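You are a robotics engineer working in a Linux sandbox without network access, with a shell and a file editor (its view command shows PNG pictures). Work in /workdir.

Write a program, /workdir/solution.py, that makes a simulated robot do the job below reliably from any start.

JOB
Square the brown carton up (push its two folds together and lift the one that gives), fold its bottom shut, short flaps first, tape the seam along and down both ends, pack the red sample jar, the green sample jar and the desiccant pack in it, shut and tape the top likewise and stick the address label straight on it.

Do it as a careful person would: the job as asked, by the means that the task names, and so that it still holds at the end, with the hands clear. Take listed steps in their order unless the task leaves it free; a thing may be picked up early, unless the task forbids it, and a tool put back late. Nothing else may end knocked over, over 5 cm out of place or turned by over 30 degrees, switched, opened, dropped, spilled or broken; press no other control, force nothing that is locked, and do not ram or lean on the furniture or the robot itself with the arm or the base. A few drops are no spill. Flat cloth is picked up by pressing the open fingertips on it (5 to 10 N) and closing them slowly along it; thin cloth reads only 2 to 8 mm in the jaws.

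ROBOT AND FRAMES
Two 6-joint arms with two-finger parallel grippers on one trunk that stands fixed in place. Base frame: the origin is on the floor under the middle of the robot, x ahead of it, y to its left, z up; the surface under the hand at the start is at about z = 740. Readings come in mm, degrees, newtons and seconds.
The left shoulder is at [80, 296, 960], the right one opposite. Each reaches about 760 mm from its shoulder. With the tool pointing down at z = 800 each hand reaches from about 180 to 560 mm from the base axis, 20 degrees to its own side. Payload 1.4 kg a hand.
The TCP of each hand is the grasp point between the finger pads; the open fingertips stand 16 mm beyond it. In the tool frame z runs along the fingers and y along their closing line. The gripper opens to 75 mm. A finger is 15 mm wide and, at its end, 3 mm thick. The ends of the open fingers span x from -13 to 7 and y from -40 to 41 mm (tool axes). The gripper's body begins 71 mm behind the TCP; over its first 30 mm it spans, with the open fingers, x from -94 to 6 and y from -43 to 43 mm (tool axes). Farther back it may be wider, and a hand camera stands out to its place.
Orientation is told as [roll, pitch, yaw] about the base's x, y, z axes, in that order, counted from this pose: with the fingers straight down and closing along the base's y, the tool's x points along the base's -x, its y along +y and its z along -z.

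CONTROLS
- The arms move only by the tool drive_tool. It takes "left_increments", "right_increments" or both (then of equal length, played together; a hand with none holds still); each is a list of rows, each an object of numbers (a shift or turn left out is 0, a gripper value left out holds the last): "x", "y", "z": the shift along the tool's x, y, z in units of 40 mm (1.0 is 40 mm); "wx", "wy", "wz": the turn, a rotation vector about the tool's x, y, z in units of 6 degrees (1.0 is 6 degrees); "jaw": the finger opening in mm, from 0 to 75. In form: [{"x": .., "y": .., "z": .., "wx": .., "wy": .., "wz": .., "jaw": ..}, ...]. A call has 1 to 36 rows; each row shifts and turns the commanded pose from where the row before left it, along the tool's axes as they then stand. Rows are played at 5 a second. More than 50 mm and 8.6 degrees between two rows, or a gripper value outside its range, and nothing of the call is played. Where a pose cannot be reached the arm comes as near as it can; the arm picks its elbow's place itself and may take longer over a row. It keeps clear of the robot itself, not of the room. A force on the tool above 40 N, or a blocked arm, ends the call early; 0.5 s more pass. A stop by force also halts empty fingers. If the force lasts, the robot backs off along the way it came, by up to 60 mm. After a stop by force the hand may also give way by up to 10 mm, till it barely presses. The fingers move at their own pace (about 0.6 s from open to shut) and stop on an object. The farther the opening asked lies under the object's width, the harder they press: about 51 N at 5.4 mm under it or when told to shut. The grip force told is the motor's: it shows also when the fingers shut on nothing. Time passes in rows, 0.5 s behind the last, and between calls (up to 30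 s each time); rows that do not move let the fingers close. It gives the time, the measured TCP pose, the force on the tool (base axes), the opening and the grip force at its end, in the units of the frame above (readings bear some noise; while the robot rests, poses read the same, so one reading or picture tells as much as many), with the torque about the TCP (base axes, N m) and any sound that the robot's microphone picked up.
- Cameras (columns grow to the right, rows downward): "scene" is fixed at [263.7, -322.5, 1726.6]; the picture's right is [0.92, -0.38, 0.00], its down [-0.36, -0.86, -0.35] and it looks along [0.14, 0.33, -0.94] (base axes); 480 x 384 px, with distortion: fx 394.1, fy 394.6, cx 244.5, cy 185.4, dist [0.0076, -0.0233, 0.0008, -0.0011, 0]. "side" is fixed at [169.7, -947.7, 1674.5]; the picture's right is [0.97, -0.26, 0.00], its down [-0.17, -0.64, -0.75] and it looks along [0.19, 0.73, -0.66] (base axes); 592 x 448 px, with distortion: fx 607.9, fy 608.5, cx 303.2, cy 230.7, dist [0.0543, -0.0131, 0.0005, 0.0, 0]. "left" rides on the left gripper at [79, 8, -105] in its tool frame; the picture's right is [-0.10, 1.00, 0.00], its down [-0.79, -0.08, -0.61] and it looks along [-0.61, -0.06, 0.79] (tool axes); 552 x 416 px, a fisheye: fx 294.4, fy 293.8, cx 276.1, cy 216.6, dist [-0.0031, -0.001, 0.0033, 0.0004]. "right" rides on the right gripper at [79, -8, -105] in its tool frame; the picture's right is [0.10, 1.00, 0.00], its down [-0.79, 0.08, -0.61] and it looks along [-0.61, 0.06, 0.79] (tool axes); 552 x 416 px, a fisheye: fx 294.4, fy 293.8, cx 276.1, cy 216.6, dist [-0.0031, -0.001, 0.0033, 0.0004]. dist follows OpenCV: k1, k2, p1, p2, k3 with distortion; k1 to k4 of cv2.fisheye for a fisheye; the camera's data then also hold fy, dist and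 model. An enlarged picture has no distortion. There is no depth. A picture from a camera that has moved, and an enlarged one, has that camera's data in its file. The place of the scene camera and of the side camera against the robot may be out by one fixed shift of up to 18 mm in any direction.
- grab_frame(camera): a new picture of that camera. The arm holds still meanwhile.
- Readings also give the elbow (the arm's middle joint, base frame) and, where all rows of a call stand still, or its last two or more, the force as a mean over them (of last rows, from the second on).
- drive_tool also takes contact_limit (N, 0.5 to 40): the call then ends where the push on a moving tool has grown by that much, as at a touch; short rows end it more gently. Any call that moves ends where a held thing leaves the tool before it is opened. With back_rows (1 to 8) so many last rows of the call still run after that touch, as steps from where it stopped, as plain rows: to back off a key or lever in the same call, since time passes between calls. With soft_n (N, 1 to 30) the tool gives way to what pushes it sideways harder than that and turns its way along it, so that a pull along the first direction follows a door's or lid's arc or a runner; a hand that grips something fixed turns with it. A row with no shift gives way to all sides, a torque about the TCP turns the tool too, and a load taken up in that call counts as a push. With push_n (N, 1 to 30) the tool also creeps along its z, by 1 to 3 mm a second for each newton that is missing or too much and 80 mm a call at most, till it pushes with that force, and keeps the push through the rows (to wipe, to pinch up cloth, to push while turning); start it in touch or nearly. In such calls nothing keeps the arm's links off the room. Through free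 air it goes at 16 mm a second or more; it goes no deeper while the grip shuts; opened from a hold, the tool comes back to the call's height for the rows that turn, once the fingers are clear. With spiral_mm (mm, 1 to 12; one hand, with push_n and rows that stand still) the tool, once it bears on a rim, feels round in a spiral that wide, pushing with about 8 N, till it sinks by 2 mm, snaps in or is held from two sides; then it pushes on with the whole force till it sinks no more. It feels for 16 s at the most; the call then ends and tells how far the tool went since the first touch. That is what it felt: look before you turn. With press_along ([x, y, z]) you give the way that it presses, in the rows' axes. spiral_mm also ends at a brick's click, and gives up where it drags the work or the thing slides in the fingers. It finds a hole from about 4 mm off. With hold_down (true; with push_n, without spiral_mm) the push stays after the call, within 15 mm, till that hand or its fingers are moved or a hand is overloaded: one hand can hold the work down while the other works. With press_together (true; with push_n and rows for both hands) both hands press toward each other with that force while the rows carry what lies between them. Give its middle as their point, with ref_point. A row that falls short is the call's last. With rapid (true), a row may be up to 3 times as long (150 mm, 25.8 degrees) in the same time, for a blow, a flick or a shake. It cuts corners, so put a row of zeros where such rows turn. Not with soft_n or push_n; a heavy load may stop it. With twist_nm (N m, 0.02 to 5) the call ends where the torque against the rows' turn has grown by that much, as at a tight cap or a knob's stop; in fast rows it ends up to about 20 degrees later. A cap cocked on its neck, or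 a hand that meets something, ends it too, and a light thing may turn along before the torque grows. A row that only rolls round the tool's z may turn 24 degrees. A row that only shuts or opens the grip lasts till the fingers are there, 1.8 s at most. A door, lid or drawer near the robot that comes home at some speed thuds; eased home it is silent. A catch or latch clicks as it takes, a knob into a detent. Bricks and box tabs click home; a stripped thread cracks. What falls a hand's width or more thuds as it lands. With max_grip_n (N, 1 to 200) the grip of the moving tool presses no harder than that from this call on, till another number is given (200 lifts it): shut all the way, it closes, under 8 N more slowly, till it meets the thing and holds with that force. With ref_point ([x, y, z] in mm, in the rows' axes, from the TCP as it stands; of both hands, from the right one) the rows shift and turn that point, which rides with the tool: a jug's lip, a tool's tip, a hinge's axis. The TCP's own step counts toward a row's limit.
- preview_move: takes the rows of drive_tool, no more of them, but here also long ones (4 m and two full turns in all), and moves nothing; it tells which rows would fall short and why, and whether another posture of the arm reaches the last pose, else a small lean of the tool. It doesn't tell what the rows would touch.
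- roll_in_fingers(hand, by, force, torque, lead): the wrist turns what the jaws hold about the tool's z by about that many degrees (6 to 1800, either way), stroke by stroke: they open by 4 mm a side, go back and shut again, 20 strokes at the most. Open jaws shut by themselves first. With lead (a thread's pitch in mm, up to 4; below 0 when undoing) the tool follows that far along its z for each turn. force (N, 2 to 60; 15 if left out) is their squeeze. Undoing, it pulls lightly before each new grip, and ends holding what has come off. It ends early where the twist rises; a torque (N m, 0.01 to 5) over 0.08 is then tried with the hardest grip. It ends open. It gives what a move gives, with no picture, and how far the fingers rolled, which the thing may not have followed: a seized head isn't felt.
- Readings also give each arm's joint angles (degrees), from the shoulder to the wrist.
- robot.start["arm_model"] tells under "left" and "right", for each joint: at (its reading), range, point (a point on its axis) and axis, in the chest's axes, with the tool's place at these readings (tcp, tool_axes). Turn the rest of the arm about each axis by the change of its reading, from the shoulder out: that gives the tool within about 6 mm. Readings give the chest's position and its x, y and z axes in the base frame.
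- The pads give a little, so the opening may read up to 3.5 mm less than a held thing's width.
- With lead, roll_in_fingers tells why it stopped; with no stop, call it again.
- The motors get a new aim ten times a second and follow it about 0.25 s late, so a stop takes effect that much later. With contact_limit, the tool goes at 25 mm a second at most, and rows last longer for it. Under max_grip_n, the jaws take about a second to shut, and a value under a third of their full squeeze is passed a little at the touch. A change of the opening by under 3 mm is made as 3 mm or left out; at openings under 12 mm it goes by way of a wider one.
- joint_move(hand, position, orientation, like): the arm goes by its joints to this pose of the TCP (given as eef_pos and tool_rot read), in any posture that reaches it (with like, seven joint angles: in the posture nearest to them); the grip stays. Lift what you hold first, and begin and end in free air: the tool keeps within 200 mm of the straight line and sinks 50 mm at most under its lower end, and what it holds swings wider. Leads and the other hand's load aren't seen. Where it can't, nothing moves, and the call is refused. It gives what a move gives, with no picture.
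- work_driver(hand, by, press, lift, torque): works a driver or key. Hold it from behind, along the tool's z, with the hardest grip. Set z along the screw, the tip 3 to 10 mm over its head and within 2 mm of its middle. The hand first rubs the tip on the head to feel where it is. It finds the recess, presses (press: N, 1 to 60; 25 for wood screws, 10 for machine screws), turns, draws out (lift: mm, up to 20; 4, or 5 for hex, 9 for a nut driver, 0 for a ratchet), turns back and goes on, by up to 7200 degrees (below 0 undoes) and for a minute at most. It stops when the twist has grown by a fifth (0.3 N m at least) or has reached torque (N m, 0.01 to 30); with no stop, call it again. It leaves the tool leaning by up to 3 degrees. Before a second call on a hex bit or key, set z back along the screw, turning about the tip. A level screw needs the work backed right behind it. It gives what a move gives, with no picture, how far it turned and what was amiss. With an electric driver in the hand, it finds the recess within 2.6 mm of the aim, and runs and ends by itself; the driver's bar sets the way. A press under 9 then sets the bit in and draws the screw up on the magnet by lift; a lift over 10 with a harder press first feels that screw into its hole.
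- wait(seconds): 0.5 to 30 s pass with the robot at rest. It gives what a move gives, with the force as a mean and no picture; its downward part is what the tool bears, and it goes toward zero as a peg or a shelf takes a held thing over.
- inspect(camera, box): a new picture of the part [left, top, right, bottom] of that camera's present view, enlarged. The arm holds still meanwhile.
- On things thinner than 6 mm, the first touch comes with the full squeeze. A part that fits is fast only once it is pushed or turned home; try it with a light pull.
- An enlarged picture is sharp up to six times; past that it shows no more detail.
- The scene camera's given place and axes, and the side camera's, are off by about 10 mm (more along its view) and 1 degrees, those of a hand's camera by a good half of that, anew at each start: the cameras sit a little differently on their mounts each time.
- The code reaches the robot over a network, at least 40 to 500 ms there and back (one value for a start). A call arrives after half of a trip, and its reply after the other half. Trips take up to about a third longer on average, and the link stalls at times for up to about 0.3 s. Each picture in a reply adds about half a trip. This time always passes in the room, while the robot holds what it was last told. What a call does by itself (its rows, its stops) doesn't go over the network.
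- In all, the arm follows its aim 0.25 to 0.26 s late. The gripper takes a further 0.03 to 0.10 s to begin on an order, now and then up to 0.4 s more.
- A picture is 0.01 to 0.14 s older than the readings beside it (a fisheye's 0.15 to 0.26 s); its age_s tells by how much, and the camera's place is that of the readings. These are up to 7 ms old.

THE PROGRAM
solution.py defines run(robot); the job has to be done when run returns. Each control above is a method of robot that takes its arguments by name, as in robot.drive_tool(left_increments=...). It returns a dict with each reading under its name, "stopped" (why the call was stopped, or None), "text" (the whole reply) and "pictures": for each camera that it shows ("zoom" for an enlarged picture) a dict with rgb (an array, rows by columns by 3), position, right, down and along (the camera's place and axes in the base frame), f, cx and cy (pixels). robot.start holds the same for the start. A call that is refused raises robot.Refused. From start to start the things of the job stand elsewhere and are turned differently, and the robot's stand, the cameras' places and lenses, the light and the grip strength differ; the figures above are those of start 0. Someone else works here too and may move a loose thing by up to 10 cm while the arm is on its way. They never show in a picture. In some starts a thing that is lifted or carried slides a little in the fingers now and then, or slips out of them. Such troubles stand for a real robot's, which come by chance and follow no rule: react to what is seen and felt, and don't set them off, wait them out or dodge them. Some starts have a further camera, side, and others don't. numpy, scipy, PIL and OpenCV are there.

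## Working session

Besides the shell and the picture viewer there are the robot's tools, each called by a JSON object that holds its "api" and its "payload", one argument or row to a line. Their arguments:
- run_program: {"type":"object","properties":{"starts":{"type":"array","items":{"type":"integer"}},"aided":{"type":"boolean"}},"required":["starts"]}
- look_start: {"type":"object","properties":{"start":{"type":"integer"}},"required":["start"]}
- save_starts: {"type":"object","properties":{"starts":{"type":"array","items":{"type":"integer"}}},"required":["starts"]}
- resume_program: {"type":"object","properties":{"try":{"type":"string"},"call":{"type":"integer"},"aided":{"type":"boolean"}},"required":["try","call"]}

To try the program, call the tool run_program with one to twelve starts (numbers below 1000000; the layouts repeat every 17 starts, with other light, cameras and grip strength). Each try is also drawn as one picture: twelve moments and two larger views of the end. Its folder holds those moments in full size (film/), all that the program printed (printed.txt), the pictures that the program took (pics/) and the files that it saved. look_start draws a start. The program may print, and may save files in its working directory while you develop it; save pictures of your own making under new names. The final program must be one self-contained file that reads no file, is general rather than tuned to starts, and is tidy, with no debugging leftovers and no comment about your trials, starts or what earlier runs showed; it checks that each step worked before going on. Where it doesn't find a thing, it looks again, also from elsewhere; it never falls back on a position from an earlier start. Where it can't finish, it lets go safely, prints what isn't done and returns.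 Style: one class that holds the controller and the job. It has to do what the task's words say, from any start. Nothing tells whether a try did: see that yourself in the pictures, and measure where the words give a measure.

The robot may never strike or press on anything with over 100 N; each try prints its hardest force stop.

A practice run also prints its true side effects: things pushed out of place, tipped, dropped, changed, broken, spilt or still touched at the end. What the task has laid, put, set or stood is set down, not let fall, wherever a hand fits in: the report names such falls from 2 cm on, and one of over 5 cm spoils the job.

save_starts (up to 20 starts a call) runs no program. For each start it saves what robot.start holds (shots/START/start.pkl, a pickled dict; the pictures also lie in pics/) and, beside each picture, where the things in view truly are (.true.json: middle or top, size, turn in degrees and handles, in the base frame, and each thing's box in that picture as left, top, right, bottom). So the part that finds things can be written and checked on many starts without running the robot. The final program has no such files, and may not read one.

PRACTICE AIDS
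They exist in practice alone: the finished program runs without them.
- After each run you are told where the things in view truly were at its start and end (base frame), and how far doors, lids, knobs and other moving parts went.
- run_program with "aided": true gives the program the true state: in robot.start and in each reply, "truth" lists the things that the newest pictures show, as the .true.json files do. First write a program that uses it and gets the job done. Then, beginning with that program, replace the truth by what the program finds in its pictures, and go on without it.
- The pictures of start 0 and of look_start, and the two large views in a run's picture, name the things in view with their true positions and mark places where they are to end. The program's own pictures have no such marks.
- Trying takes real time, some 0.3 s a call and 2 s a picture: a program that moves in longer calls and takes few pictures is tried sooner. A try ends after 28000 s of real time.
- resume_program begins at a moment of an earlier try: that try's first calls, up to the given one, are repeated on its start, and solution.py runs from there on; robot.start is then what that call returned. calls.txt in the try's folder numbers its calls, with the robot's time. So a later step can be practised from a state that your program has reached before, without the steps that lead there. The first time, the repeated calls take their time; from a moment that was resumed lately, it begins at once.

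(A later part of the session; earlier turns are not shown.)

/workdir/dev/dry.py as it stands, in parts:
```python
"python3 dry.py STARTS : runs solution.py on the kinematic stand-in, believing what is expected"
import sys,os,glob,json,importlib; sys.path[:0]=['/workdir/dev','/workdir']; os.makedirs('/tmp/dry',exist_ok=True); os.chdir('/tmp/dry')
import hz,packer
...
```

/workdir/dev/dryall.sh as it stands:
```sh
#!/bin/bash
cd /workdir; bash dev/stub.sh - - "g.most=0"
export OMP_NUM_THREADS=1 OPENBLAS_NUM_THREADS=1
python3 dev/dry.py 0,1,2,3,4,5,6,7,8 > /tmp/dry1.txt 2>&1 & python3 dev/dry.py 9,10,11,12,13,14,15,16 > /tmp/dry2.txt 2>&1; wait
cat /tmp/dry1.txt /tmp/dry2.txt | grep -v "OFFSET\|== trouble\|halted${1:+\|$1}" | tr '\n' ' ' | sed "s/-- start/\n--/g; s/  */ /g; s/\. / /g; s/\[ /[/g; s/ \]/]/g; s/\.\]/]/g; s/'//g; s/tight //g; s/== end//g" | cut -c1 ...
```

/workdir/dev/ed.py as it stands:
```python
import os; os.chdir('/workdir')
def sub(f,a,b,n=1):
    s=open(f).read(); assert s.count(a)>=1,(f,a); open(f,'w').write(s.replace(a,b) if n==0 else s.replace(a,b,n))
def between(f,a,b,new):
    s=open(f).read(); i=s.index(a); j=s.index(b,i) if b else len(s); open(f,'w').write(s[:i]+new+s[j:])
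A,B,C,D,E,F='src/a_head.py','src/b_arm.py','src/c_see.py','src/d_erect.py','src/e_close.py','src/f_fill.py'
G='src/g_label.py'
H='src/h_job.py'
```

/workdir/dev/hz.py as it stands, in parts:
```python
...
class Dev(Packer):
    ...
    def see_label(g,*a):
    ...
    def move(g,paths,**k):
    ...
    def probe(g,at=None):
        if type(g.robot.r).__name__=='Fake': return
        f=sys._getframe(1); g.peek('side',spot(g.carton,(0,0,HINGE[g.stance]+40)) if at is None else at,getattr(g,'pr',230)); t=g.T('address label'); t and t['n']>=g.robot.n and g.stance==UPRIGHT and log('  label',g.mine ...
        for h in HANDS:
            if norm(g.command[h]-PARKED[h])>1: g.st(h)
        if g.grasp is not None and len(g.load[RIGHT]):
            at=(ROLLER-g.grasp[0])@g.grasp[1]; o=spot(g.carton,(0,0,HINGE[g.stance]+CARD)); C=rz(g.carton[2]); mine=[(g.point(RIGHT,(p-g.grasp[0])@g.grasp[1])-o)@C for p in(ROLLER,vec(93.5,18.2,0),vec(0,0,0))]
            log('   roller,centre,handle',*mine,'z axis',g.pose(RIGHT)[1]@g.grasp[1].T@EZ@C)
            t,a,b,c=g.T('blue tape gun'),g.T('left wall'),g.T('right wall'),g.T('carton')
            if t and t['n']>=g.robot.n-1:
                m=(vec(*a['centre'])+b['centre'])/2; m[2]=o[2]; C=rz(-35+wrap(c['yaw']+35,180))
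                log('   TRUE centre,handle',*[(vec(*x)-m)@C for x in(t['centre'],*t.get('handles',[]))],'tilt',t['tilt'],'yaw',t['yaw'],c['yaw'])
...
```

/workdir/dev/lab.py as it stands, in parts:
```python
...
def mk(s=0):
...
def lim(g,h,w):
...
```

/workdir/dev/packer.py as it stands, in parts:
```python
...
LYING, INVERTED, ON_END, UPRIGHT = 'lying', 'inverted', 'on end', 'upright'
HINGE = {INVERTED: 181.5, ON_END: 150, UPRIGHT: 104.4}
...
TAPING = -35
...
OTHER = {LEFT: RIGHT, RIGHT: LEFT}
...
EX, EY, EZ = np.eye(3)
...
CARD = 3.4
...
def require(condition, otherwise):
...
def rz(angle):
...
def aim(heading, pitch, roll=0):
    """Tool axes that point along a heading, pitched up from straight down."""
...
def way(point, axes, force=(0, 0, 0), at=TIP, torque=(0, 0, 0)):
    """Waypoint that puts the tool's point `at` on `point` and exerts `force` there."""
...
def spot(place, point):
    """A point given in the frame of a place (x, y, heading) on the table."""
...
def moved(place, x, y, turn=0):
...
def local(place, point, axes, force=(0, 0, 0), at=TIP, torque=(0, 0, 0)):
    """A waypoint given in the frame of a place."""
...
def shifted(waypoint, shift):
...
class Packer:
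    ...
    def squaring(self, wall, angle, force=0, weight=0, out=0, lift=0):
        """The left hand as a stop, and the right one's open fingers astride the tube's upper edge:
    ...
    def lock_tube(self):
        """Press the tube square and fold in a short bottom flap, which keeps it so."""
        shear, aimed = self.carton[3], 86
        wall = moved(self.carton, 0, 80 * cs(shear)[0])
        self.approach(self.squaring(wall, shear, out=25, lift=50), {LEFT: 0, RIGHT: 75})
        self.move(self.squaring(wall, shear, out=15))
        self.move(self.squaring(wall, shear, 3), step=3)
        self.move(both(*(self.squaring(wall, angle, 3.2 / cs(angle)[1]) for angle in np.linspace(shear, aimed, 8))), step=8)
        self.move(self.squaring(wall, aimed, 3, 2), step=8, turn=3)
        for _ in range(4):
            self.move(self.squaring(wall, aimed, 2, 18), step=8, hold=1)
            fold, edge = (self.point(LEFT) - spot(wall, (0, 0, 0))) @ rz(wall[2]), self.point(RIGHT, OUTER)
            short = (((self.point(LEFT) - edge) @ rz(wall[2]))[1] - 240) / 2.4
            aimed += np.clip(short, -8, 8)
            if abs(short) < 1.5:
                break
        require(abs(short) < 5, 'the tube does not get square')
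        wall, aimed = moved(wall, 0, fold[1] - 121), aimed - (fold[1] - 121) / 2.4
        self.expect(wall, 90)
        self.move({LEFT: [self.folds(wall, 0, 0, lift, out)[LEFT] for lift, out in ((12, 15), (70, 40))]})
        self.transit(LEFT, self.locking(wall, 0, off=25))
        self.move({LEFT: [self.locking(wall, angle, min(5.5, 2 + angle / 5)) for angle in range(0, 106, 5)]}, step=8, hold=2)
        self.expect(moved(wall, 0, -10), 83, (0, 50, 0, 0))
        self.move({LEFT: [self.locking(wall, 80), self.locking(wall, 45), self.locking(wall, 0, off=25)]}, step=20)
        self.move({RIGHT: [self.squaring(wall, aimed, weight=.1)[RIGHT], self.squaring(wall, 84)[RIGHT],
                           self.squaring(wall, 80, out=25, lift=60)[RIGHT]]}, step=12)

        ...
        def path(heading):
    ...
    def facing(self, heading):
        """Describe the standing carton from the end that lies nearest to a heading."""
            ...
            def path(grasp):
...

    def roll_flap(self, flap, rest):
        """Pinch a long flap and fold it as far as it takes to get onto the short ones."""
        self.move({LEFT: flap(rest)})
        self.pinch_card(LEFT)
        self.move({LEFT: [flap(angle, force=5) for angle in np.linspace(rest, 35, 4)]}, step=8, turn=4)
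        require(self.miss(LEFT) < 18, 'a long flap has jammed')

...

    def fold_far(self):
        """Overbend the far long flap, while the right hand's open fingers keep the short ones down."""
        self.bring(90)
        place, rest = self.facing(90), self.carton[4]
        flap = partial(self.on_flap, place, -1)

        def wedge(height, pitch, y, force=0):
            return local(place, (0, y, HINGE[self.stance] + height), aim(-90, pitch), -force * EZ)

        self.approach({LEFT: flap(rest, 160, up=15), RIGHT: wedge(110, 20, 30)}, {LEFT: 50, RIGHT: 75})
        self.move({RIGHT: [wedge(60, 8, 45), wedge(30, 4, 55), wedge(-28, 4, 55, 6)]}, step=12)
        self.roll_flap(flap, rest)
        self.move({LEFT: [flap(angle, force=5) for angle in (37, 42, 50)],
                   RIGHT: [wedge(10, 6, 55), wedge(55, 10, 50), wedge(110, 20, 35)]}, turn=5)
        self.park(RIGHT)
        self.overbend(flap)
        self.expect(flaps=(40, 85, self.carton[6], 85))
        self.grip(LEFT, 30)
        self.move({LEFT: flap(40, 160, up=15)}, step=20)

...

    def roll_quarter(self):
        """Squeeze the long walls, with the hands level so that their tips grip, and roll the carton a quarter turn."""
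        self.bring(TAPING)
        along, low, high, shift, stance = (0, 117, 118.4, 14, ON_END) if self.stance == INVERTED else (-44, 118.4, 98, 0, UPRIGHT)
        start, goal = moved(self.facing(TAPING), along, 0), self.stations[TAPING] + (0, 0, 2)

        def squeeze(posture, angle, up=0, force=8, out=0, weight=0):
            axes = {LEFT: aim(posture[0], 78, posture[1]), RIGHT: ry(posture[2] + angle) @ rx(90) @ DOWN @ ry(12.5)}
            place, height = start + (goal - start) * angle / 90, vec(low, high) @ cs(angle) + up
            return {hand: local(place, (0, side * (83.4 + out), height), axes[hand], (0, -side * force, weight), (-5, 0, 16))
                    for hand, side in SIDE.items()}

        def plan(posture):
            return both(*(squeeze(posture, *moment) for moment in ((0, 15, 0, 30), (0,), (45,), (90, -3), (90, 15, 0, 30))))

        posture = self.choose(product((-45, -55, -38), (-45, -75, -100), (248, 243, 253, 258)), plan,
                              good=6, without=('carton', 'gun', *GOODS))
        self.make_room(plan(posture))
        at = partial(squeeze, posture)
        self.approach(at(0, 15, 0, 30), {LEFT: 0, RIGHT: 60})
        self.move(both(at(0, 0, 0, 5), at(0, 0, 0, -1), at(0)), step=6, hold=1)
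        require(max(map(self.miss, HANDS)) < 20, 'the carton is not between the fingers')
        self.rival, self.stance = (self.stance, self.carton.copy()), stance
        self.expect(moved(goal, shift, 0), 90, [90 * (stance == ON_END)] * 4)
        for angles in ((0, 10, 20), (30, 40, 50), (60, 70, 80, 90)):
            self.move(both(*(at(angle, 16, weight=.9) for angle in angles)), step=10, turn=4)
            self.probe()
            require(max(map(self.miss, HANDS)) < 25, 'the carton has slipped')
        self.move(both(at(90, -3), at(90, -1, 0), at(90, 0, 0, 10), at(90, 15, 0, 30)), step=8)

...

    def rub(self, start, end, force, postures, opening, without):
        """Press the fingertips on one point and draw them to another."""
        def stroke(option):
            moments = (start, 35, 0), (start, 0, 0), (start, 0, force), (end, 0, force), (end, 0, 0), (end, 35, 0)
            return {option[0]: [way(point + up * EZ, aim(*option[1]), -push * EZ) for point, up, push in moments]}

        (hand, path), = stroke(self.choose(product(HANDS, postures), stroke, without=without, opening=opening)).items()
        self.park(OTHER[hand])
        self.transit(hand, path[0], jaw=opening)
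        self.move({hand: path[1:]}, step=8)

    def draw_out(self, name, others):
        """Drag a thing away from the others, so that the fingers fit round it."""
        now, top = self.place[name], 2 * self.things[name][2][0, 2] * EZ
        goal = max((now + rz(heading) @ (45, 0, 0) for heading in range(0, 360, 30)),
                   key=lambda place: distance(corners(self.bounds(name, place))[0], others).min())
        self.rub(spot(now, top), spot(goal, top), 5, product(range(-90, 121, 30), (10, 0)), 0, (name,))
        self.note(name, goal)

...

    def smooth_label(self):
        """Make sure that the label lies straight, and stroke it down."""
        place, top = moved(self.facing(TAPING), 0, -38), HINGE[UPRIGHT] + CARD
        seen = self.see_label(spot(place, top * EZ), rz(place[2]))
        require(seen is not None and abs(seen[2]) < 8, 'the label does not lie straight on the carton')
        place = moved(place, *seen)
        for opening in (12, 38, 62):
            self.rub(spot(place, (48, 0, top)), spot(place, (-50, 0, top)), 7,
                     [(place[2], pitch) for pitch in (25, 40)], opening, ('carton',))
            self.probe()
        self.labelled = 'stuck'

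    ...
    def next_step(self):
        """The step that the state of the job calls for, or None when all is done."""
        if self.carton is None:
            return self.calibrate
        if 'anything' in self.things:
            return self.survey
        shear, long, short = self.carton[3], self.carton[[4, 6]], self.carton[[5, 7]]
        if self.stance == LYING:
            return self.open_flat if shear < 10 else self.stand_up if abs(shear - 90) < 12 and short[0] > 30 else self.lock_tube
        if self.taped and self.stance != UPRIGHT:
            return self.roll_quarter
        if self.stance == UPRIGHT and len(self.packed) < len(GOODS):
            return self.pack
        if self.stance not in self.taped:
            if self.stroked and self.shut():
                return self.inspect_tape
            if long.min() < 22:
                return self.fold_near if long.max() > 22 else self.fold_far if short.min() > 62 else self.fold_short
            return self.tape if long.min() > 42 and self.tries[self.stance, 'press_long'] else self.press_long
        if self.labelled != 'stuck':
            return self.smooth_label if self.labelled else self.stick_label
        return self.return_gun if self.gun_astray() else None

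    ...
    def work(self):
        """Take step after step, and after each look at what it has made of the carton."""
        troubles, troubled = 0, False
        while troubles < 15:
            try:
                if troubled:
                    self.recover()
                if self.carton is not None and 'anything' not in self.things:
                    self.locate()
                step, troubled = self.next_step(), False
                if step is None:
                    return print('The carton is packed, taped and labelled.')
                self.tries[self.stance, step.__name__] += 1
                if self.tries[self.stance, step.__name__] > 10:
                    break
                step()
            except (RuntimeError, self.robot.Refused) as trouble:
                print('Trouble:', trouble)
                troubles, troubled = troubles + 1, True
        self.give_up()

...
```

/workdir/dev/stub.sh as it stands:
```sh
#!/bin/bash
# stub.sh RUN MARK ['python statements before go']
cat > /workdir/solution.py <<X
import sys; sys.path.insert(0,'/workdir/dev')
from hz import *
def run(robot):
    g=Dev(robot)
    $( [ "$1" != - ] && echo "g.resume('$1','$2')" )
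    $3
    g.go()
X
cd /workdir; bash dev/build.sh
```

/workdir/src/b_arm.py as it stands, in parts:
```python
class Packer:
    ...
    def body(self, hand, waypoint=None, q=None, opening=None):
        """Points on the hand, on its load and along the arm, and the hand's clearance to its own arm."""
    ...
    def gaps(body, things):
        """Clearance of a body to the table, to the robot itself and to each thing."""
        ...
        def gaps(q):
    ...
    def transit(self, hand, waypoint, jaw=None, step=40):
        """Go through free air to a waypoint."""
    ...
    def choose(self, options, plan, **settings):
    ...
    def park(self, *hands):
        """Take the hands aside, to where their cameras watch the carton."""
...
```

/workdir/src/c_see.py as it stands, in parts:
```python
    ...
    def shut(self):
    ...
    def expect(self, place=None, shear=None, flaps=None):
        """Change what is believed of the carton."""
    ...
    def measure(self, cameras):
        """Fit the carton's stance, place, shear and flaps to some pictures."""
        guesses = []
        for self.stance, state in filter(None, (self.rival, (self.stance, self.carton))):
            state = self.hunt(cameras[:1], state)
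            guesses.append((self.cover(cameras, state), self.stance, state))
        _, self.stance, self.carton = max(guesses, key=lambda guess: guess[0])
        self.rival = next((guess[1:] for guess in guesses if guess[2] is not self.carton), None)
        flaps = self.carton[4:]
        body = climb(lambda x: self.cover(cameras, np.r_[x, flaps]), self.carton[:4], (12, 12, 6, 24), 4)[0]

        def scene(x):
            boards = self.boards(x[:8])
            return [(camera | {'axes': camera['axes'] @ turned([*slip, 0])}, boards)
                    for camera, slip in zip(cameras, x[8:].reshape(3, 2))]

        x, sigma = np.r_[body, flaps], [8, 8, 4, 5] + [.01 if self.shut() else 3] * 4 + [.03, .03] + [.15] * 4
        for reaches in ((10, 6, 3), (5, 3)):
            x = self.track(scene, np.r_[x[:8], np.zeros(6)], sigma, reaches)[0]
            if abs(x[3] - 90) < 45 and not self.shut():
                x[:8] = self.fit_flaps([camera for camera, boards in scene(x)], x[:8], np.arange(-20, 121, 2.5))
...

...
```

View /tmp/m.png

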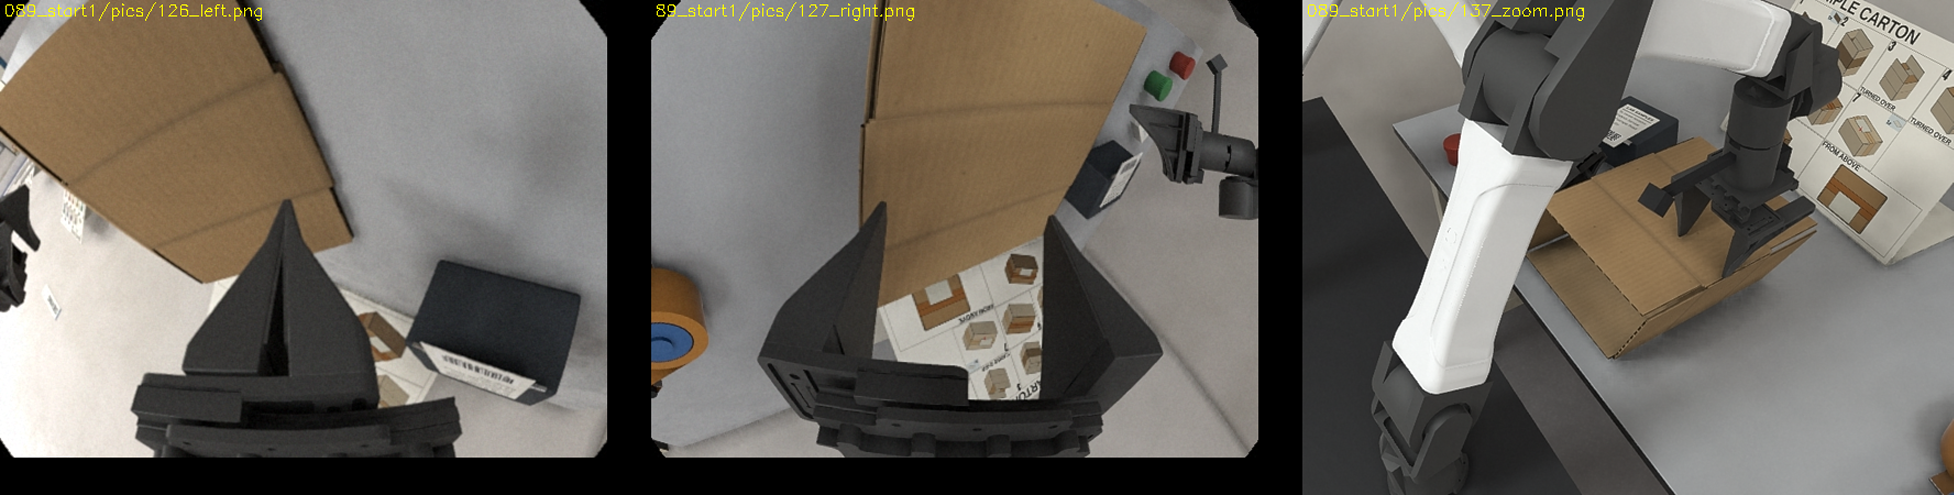

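```bash
cd /workdir && python3 - <<'E'
import sys; sys.path.insert(0,'/workdir/dev')
from ed import *
sub(D,"""        self.move(self.squaring(wall, aimed, 3, 2), step=8, turn=3)
        for _ in range(4):
            self.move(self.squaring(wall, aimed, 2, 18), step=8, hold=1)
""","""        for weight in (2, 9, 18, 18, 18):
            self.move(self.squaring(wall, aimed, 3 - weight / 18, weight), step=8, turn=3, hold=1)
""")
sub(D,"""            if abs(short) < 1.5:
""","""            if abs(short) > 16 or abs(short) < 1.5 and weight == 18:
""")
sub(D,"self.expect(moved(wall, 0, -10), 83, (0, 50, 0, 0))","self.expect(moved(wall, 0, -10), 85, (0, 55, 0, 0))")
sub(H,"self.stand_up if abs(shear - 90) < 12 and short[0] > 30 else","self.stand_up if abs(shear - 90) < 12 else")
sub(C,"if abs(x[3] - 90) < 45 and not self.shut():","if self.stance != LYING and not self.shut():")
between(F,"    def rub(","    def draw_out(",'''    def touch(self, moments, postures, opening, without):
        """Take the fingertips of the handier hand through some moments: (point, height over it, push)."""
        def plan(option):
            return {option[0]: [way(point + up * EZ, aim(*option[1]), -push * EZ) for point, up, push in moments]}

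        (hand, path), = plan(self.choose(product(HANDS, postures), plan, without=without, opening=opening)).items()
        self.park(OTHER[hand])
        self.transit(hand, shifted(path[0], 25 * EZ), jaw=opening)
        self.move({hand: [*path, shifted(path[-1], 25 * EZ)]}, step=6)

''')
sub(F,"""        self.rub(spot(now, top), spot(goal, top), 5, product(range(-90, 121, 30), (10, 0)), 0, (name,))
""","""        start, end = spot(now, top), spot(goal, top)
        self.touch([(start, 10, 0), (start, 0, 0), (start, 0, 5), (end, 0, 5), (end, 10, 0)],
                   product(range(-90, 121, 30), (10, 0)), 0, (name,))
""")
between(G,'''    def smooth_label(''',None,'''    def press_label(self):
        """Make sure that the label lies straight, and press it down all over."""
        place, top = moved(self.facing(TAPING), 0, -38), HINGE[UPRIGHT] + CARD
        seen = self.see_label(spot(place, top * EZ), rz(place[2]))
        require(seen is not None and abs(seen[2]) < 8, 'the label does not lie straight on the carton')
        place, dab = moved(place, *seen), ((9, 0), (0, 0), (0, 10), (0, 10), (0, 10), (9, 0))
        for opening, way_along in ((16, -1), (56, 1)):
            self.touch([(spot(place, (x * way_along, 0, top)), *moment) for x in np.linspace(-48, 48, 6) for moment in dab],
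                       [(place[2], pitch) for pitch in (15, 30)], opening, ('carton',))
            self.probe()
        self.labelled = 'stuck'
''')
sub(H,"smooth_label","press_label")
sub('/workdir/dev/hz.py',"t and t['n']>=g.robot.n and g.stance==UPRIGHT and log","t and t['n']>=g.robot.n and len(g.taped)==2 and log")
E
J=1 bash dev/dryall.sh " drag\| carry [rgp]\| gun" | sed 's/The carton is packed, taped and labelled/OK/; s/ call .*//; s/roll_quarter/rq/g; s/fold_far/ff/g; s/roll_flap/rf/g'
```

```text
-- 0 rf 1307 {HH: -5} rf 1309 {HH: -11} ff 1328 {HH: -6} rq 1534 {r:reach: 1} rq 1539 {r:reach: 3} rq 1539 {r:reach: 4} rq 1542 {r:reach: 1} #132 TROUBLE no posture fits rq:1529 choose:544 require:51 
-- 1 rq 1534 {r:reach: 3} rq 1539 {r:reach: 3} rq 1542 {r:reach: 0} #141 TROUBLE no posture fits rq:1529 choose:544 require:51 
-- 2 #3 TROUBLE no posture fits open_flat:1197 make_room:1091 ready_gun:1436 shift_gun:61 shift_gun:1408 choose:544 require:51 
-- 3 rq 1534 {r:reach: 3} rq 1539 {r:reach: 4} rq 1539 {r:reach: 4} rq 1542 {r:reach: 1} #142 TROUBLE no posture fits rq:1529 choose:544 require:51 
-- 4 open_tube 1164 {l:pack: 1} OK 
-- 5 rq 1534 {r:reach: 2} rq 1539 {r:reach: 4} rq 1539 {r:reach: 4} rq 1542 {r:reach: 1} #134 TROUBLE no posture fits rq:1529 choose:544 require:51 
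-- 6 rq 1539 {r:reach: 4} rq 1542 {r:reach: 1} rq 1534 {r:reach: 3} rq 1539 {r:reach: 4} rq 1542 {r:reach: 1} set_down 1609 {r:reach: 4} OK 
-- 7 touch 1619 {l:pack: 0, l:reach: 4} rf 1309 {l:feeder: 3} ff 1328 {l:feeder: 2} overbend 1313 {l:feeder: 2} overbend 1314 {l:feeder: 2} ff 1334 {l:feeder: 3} OK 
-- 8 rq 1542 {r:reach: 4} OK 
-- 9 take_gun 1375 {r:reach: 4} tape 1465 {r:reach: 4} lay_gun 1402 {r:reach: 4} lay_gun 1405 {r:reach: 4} rq 1539 {r:reach: 4} rq 1542 {r:reach: 0} rq 1534 {r:reach: 4} rq 1539 {r:reach: 4} rq 1542 {r:reach: 0} set_down 1609 {r:reach: 4} take_gun 1375 {r:reach: 4} tape 1465 {r:reach: 4} lay_gun 1402 {r:reach: 4} lay_gun 1405 {r:reach: 4} OK 
-- 10 rq 1534 {r:reach: 1} rq 1539 {r:reach: 3} rq 1539 {r:reach: 4} rq 1542 {r:reach: 1} #141 TROUBLE no posture fits rq:1529 choose:544 require:51 
-- 11 set_down 1609 {r:reach: 4} OK 
-- 12 rq 1539 {r:reach: 4} rq 1542 {r:reach: 1} rq 1534 {r:reach: 3} rq 1539 {r:reach: 4} rq 1542 {l:feeder: 3, r:reach: 1} OK 
-- 13 #22 TROUBLE there is no free spot for the pack open_flat:1197 make_room:1093 put_aside:1651 
-- 14 OK 
-- 15 tape 1475 {HH: 4} rq 1542 {r:reach: 4} set_down 1609 {r:reach: 3} tape 1475 {HH: -4} stick_label 1728 {HH: -3} OK 
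-- 16 rq 1539 {r:reach: 4} rq 1542 {r:reach: 1} rq 1534 {r:reach: 2} rq 1539 {r:reach: 4} rq 1539 {r:reach: 4} rq 1542 {r:reach: 1} tape 1475 {HH: 0} stick_label 1728 {HH: 4} OK 
```

```bash
cd /workdir && cat > /tmp/t.py <<'E'
import sys,re; sys.path.insert(0,'/workdir/dev')
from lab import *
g=mk(0)
def sq(st,base,angle,up=0,force=8,out=0,tilt=12.5,hd=-35,x=455,y=-130,dh=2):
    along, low, high = (0, 117, 118.4) if st == INVERTED else (-44, 118.4, 98)
    start,goal=moved(vec(x,y,hd),along,0),vec(x,y,hd+dh)
    place, height = start + (goal - start) * angle / 90, vec(low, high) @ cs(angle) + up
    return local(place,(0,-(83.4+out),height),ry(base+angle)@rx(90)@DOWN@ry(tilt),(0,force,0),(-5,0,16))
for st in (INVERTED,ON_END):
  for base in (238,248,258):
    print(st,base,*[lim(g,RIGHT,sq(st,base,*m)) for m in ((0,15,0,30),(0,),(90,-3),(90,15,0,30))],'table',[round(g.gaps(g.body(RIGHT,sq(st,base,a),opening=60),[])[0]) for a in(0,45,90)])
E
python3 /tmp/t.py
```

```text
inverted 238 6:[-11  16 169 -76  32 -50] 0:[ -2  26 164 -88  37 -46] 9:[-13  34 137 -45  12  21] 5:[-19  27 133  -6   7  -6] table [43, 90, 61]
inverted 248 9:[-12  12 166 -65  30 -44] 9:[ -4  22 162 -79  34 -39] 6:[-13  38 136 -53  11  35] 3:[-19  31 131  -4   5   1] table [41, 90, 69]
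inverted 258 13:[-13  11 162 -56  27 -38] 15:[ -5  20 159 -71  31 -32] 5:[-13  44 135 -69  10  56] 1:[-20  34 130  -8   3  12] table [40, 93, 65]
on end 238 -3:[ -5  16 178 -88  38 -46] -13:[   5   27  172 -101   44  -43] 9:[-13  39 136 -50  12  21] 5:[-19  32 133 -11   7  -6] table [44, 76, 40]
on end 248 -0:[ -7   9 175 -75  35 -40] -2:[  3  21 170 -90  40 -35] 6:[-13  43 135 -57  11  35] 3:[-19  35 131  -9   5   1] table [42, 77, 48]
on end 258 3:[ -8   6 172 -65  31 -33] 6:[  0  18 168 -81  37 -28] 5:[-13  49 134 -73  10  56] 1:[-20  38 130 -12   3  12] table [42, 79, 45]
```

```bash
cd /workdir && cat >> /tmp/t.py <<'E'
print()
for st in (INVERTED,ON_END):
  for base in (258,268,278):
   for e in (0,-10):
    T=lambda a:12.5+(e-12.5)*a/90
    print(st,base,e,*[lim(g,RIGHT,sq(st,base,*m,tilt=T(m[0]))) for m in ((0,15,0,30),(0,),(45,16),(90,-3),(90,15,0,30))],'table',[round(g.gaps(g.body(RIGHT,sq(st,base,a,tilt=T(a)),opening=60),[])[0]) for a in(0,45,90)])
E
python3 /tmp/t.py | tail -12 | sed 's/  */ /g'
```

```text
inverted 258 0 13:[-13 11 162 -56 27 -38] 15:[ -5 20 159 -71 31 -32] 16:[-12 15 149 -60 19 17] -20:[ -13 53 143 -108 20 78] -18:[ -20 48 147 -106 13 78] table [40, 81, 63]
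inverted 258 -10 13:[-13 11 162 -56 27 -38] 15:[ -5 20 159 -71 31 -32] 4:[-12 22 153 -84 21 30] -34:[ -12 58 148 -122 30 82] -34:[ -20 54 152 -122 23 83] table [40, 73, 60]
inverted 268 0 17:[-15 11 158 -48 24 -32] 18:[ -7 19 156 -64 28 -25] 15:[-12 18 148 -62 18 28] -21:[ -13 55 142 -109 20 88] -19:[ -20 50 146 -107 13 88] table [43, 88, 63]
inverted 268 -10 17:[-15 11 158 -48 24 -32] 18:[ -7 19 156 -64 28 -25] 3:[-12 24 151 -85 21 40] -30:[ -12 57 148 -118 30 89] -29:[ -20 52 153 -117 23 89] table [43, 80, 63]
inverted 278 0 19:[-16 12 155 -41 21 -26] 21:[ -8 20 153 -59 25 -18] 13:[-13 21 146 -66 17 39] -22:[ -13 57 141 -110 20 98] -21:[ -20 52 146 -109 13 98] table [41, 96, 51]
inverted 278 -10 19:[-16 12 155 -41 21 -26] 21:[ -8 20 153 -59 25 -18] 1:[-13 27 150 -87 21 51] -26:[ -12 56 149 -114 30 95] -24:[ -20 51 153 -112 23 95] table [41, 90, 52]
on end 258 0 3:[ -8 6 172 -65 31 -33] 6:[ 0 18 168 -81 37 -28] 18:[-10 16 154 -68 21 19] -23:[ -13 59 141 -111 20 78] -22:[ -20 54 145 -110 13 78] table [42, 68, 43]
on end 258 -10 3:[ -8 6 172 -65 31 -33] 6:[ 0 18 168 -81 37 -28] -4:[-10 25 157 -92 23 30] -37:[ -12 64 145 -125 30 82] -38:[ -20 60 150 -126 23 83] table [42, 59, 40]
on end 268 0 7:[-10 5 168 -57 28 -27] 9:[ -2 16 165 -74 33 -21] 16:[-11 20 153 -71 20 29] -24:[ -13 60 140 -112 20 88] -23:[ -20 56 144 -111 13 88] table [44, 74, 43]
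on end 268 -10 7:[-10 5 168 -57 28 -27] 9:[ -2 16 165 -74 33 -21] -5:[-11 27 156 -93 23 41] -33:[ -12 63 146 -121 30 89] -33:[ -20 59 150 -121 23 89] table [44, 67, 42]
on end 278 0 10:[-12 6 165 -51 25 -20] 12:[ -4 17 162 -69 30 -13] 14:[-11 23 151 -74 19 41] -25:[ -13 62 139 -113 20 98] -24:[ -20 58 143 -112 13 98] table [42, 83, 30]
on end 278 -10 10:[-12 6 165 -51 25 -20] 12:[ -4 17 162 -69 30 -13] -7:[-11 30 155 -95 22 51] -29:[ -12 62 146 -117 30 95] -28:[ -20 57 151 -116 23 95] table [42, 77, 32]
```

```bash
cd /workdir; wc -l src/*.py; ls dev
```

```text
  277 src/a_head.py
  288 src/b_arm.py
  440 src/c_see.py
  215 src/d_erect.py
  325 src/e_close.py
  121 src/f_fill.py
   78 src/g_label.py
   89 src/h_job.py
    5 src/z_tail.py
 1838 total
__pycache__
build.sh
col.py
dry.py
dryall.sh
ed.py
fake.py
full.py
go.sh
guns.pkl
hz.py
job.py
kin.py
lab.py
layouts.pkl
lg.sh
look.py
mont.py
ov.py
packer.py
pairs.pkl
plan.py
remeasure.py
rig.py
see.py
show.sh
src_088
stub.sh
vis.py
```

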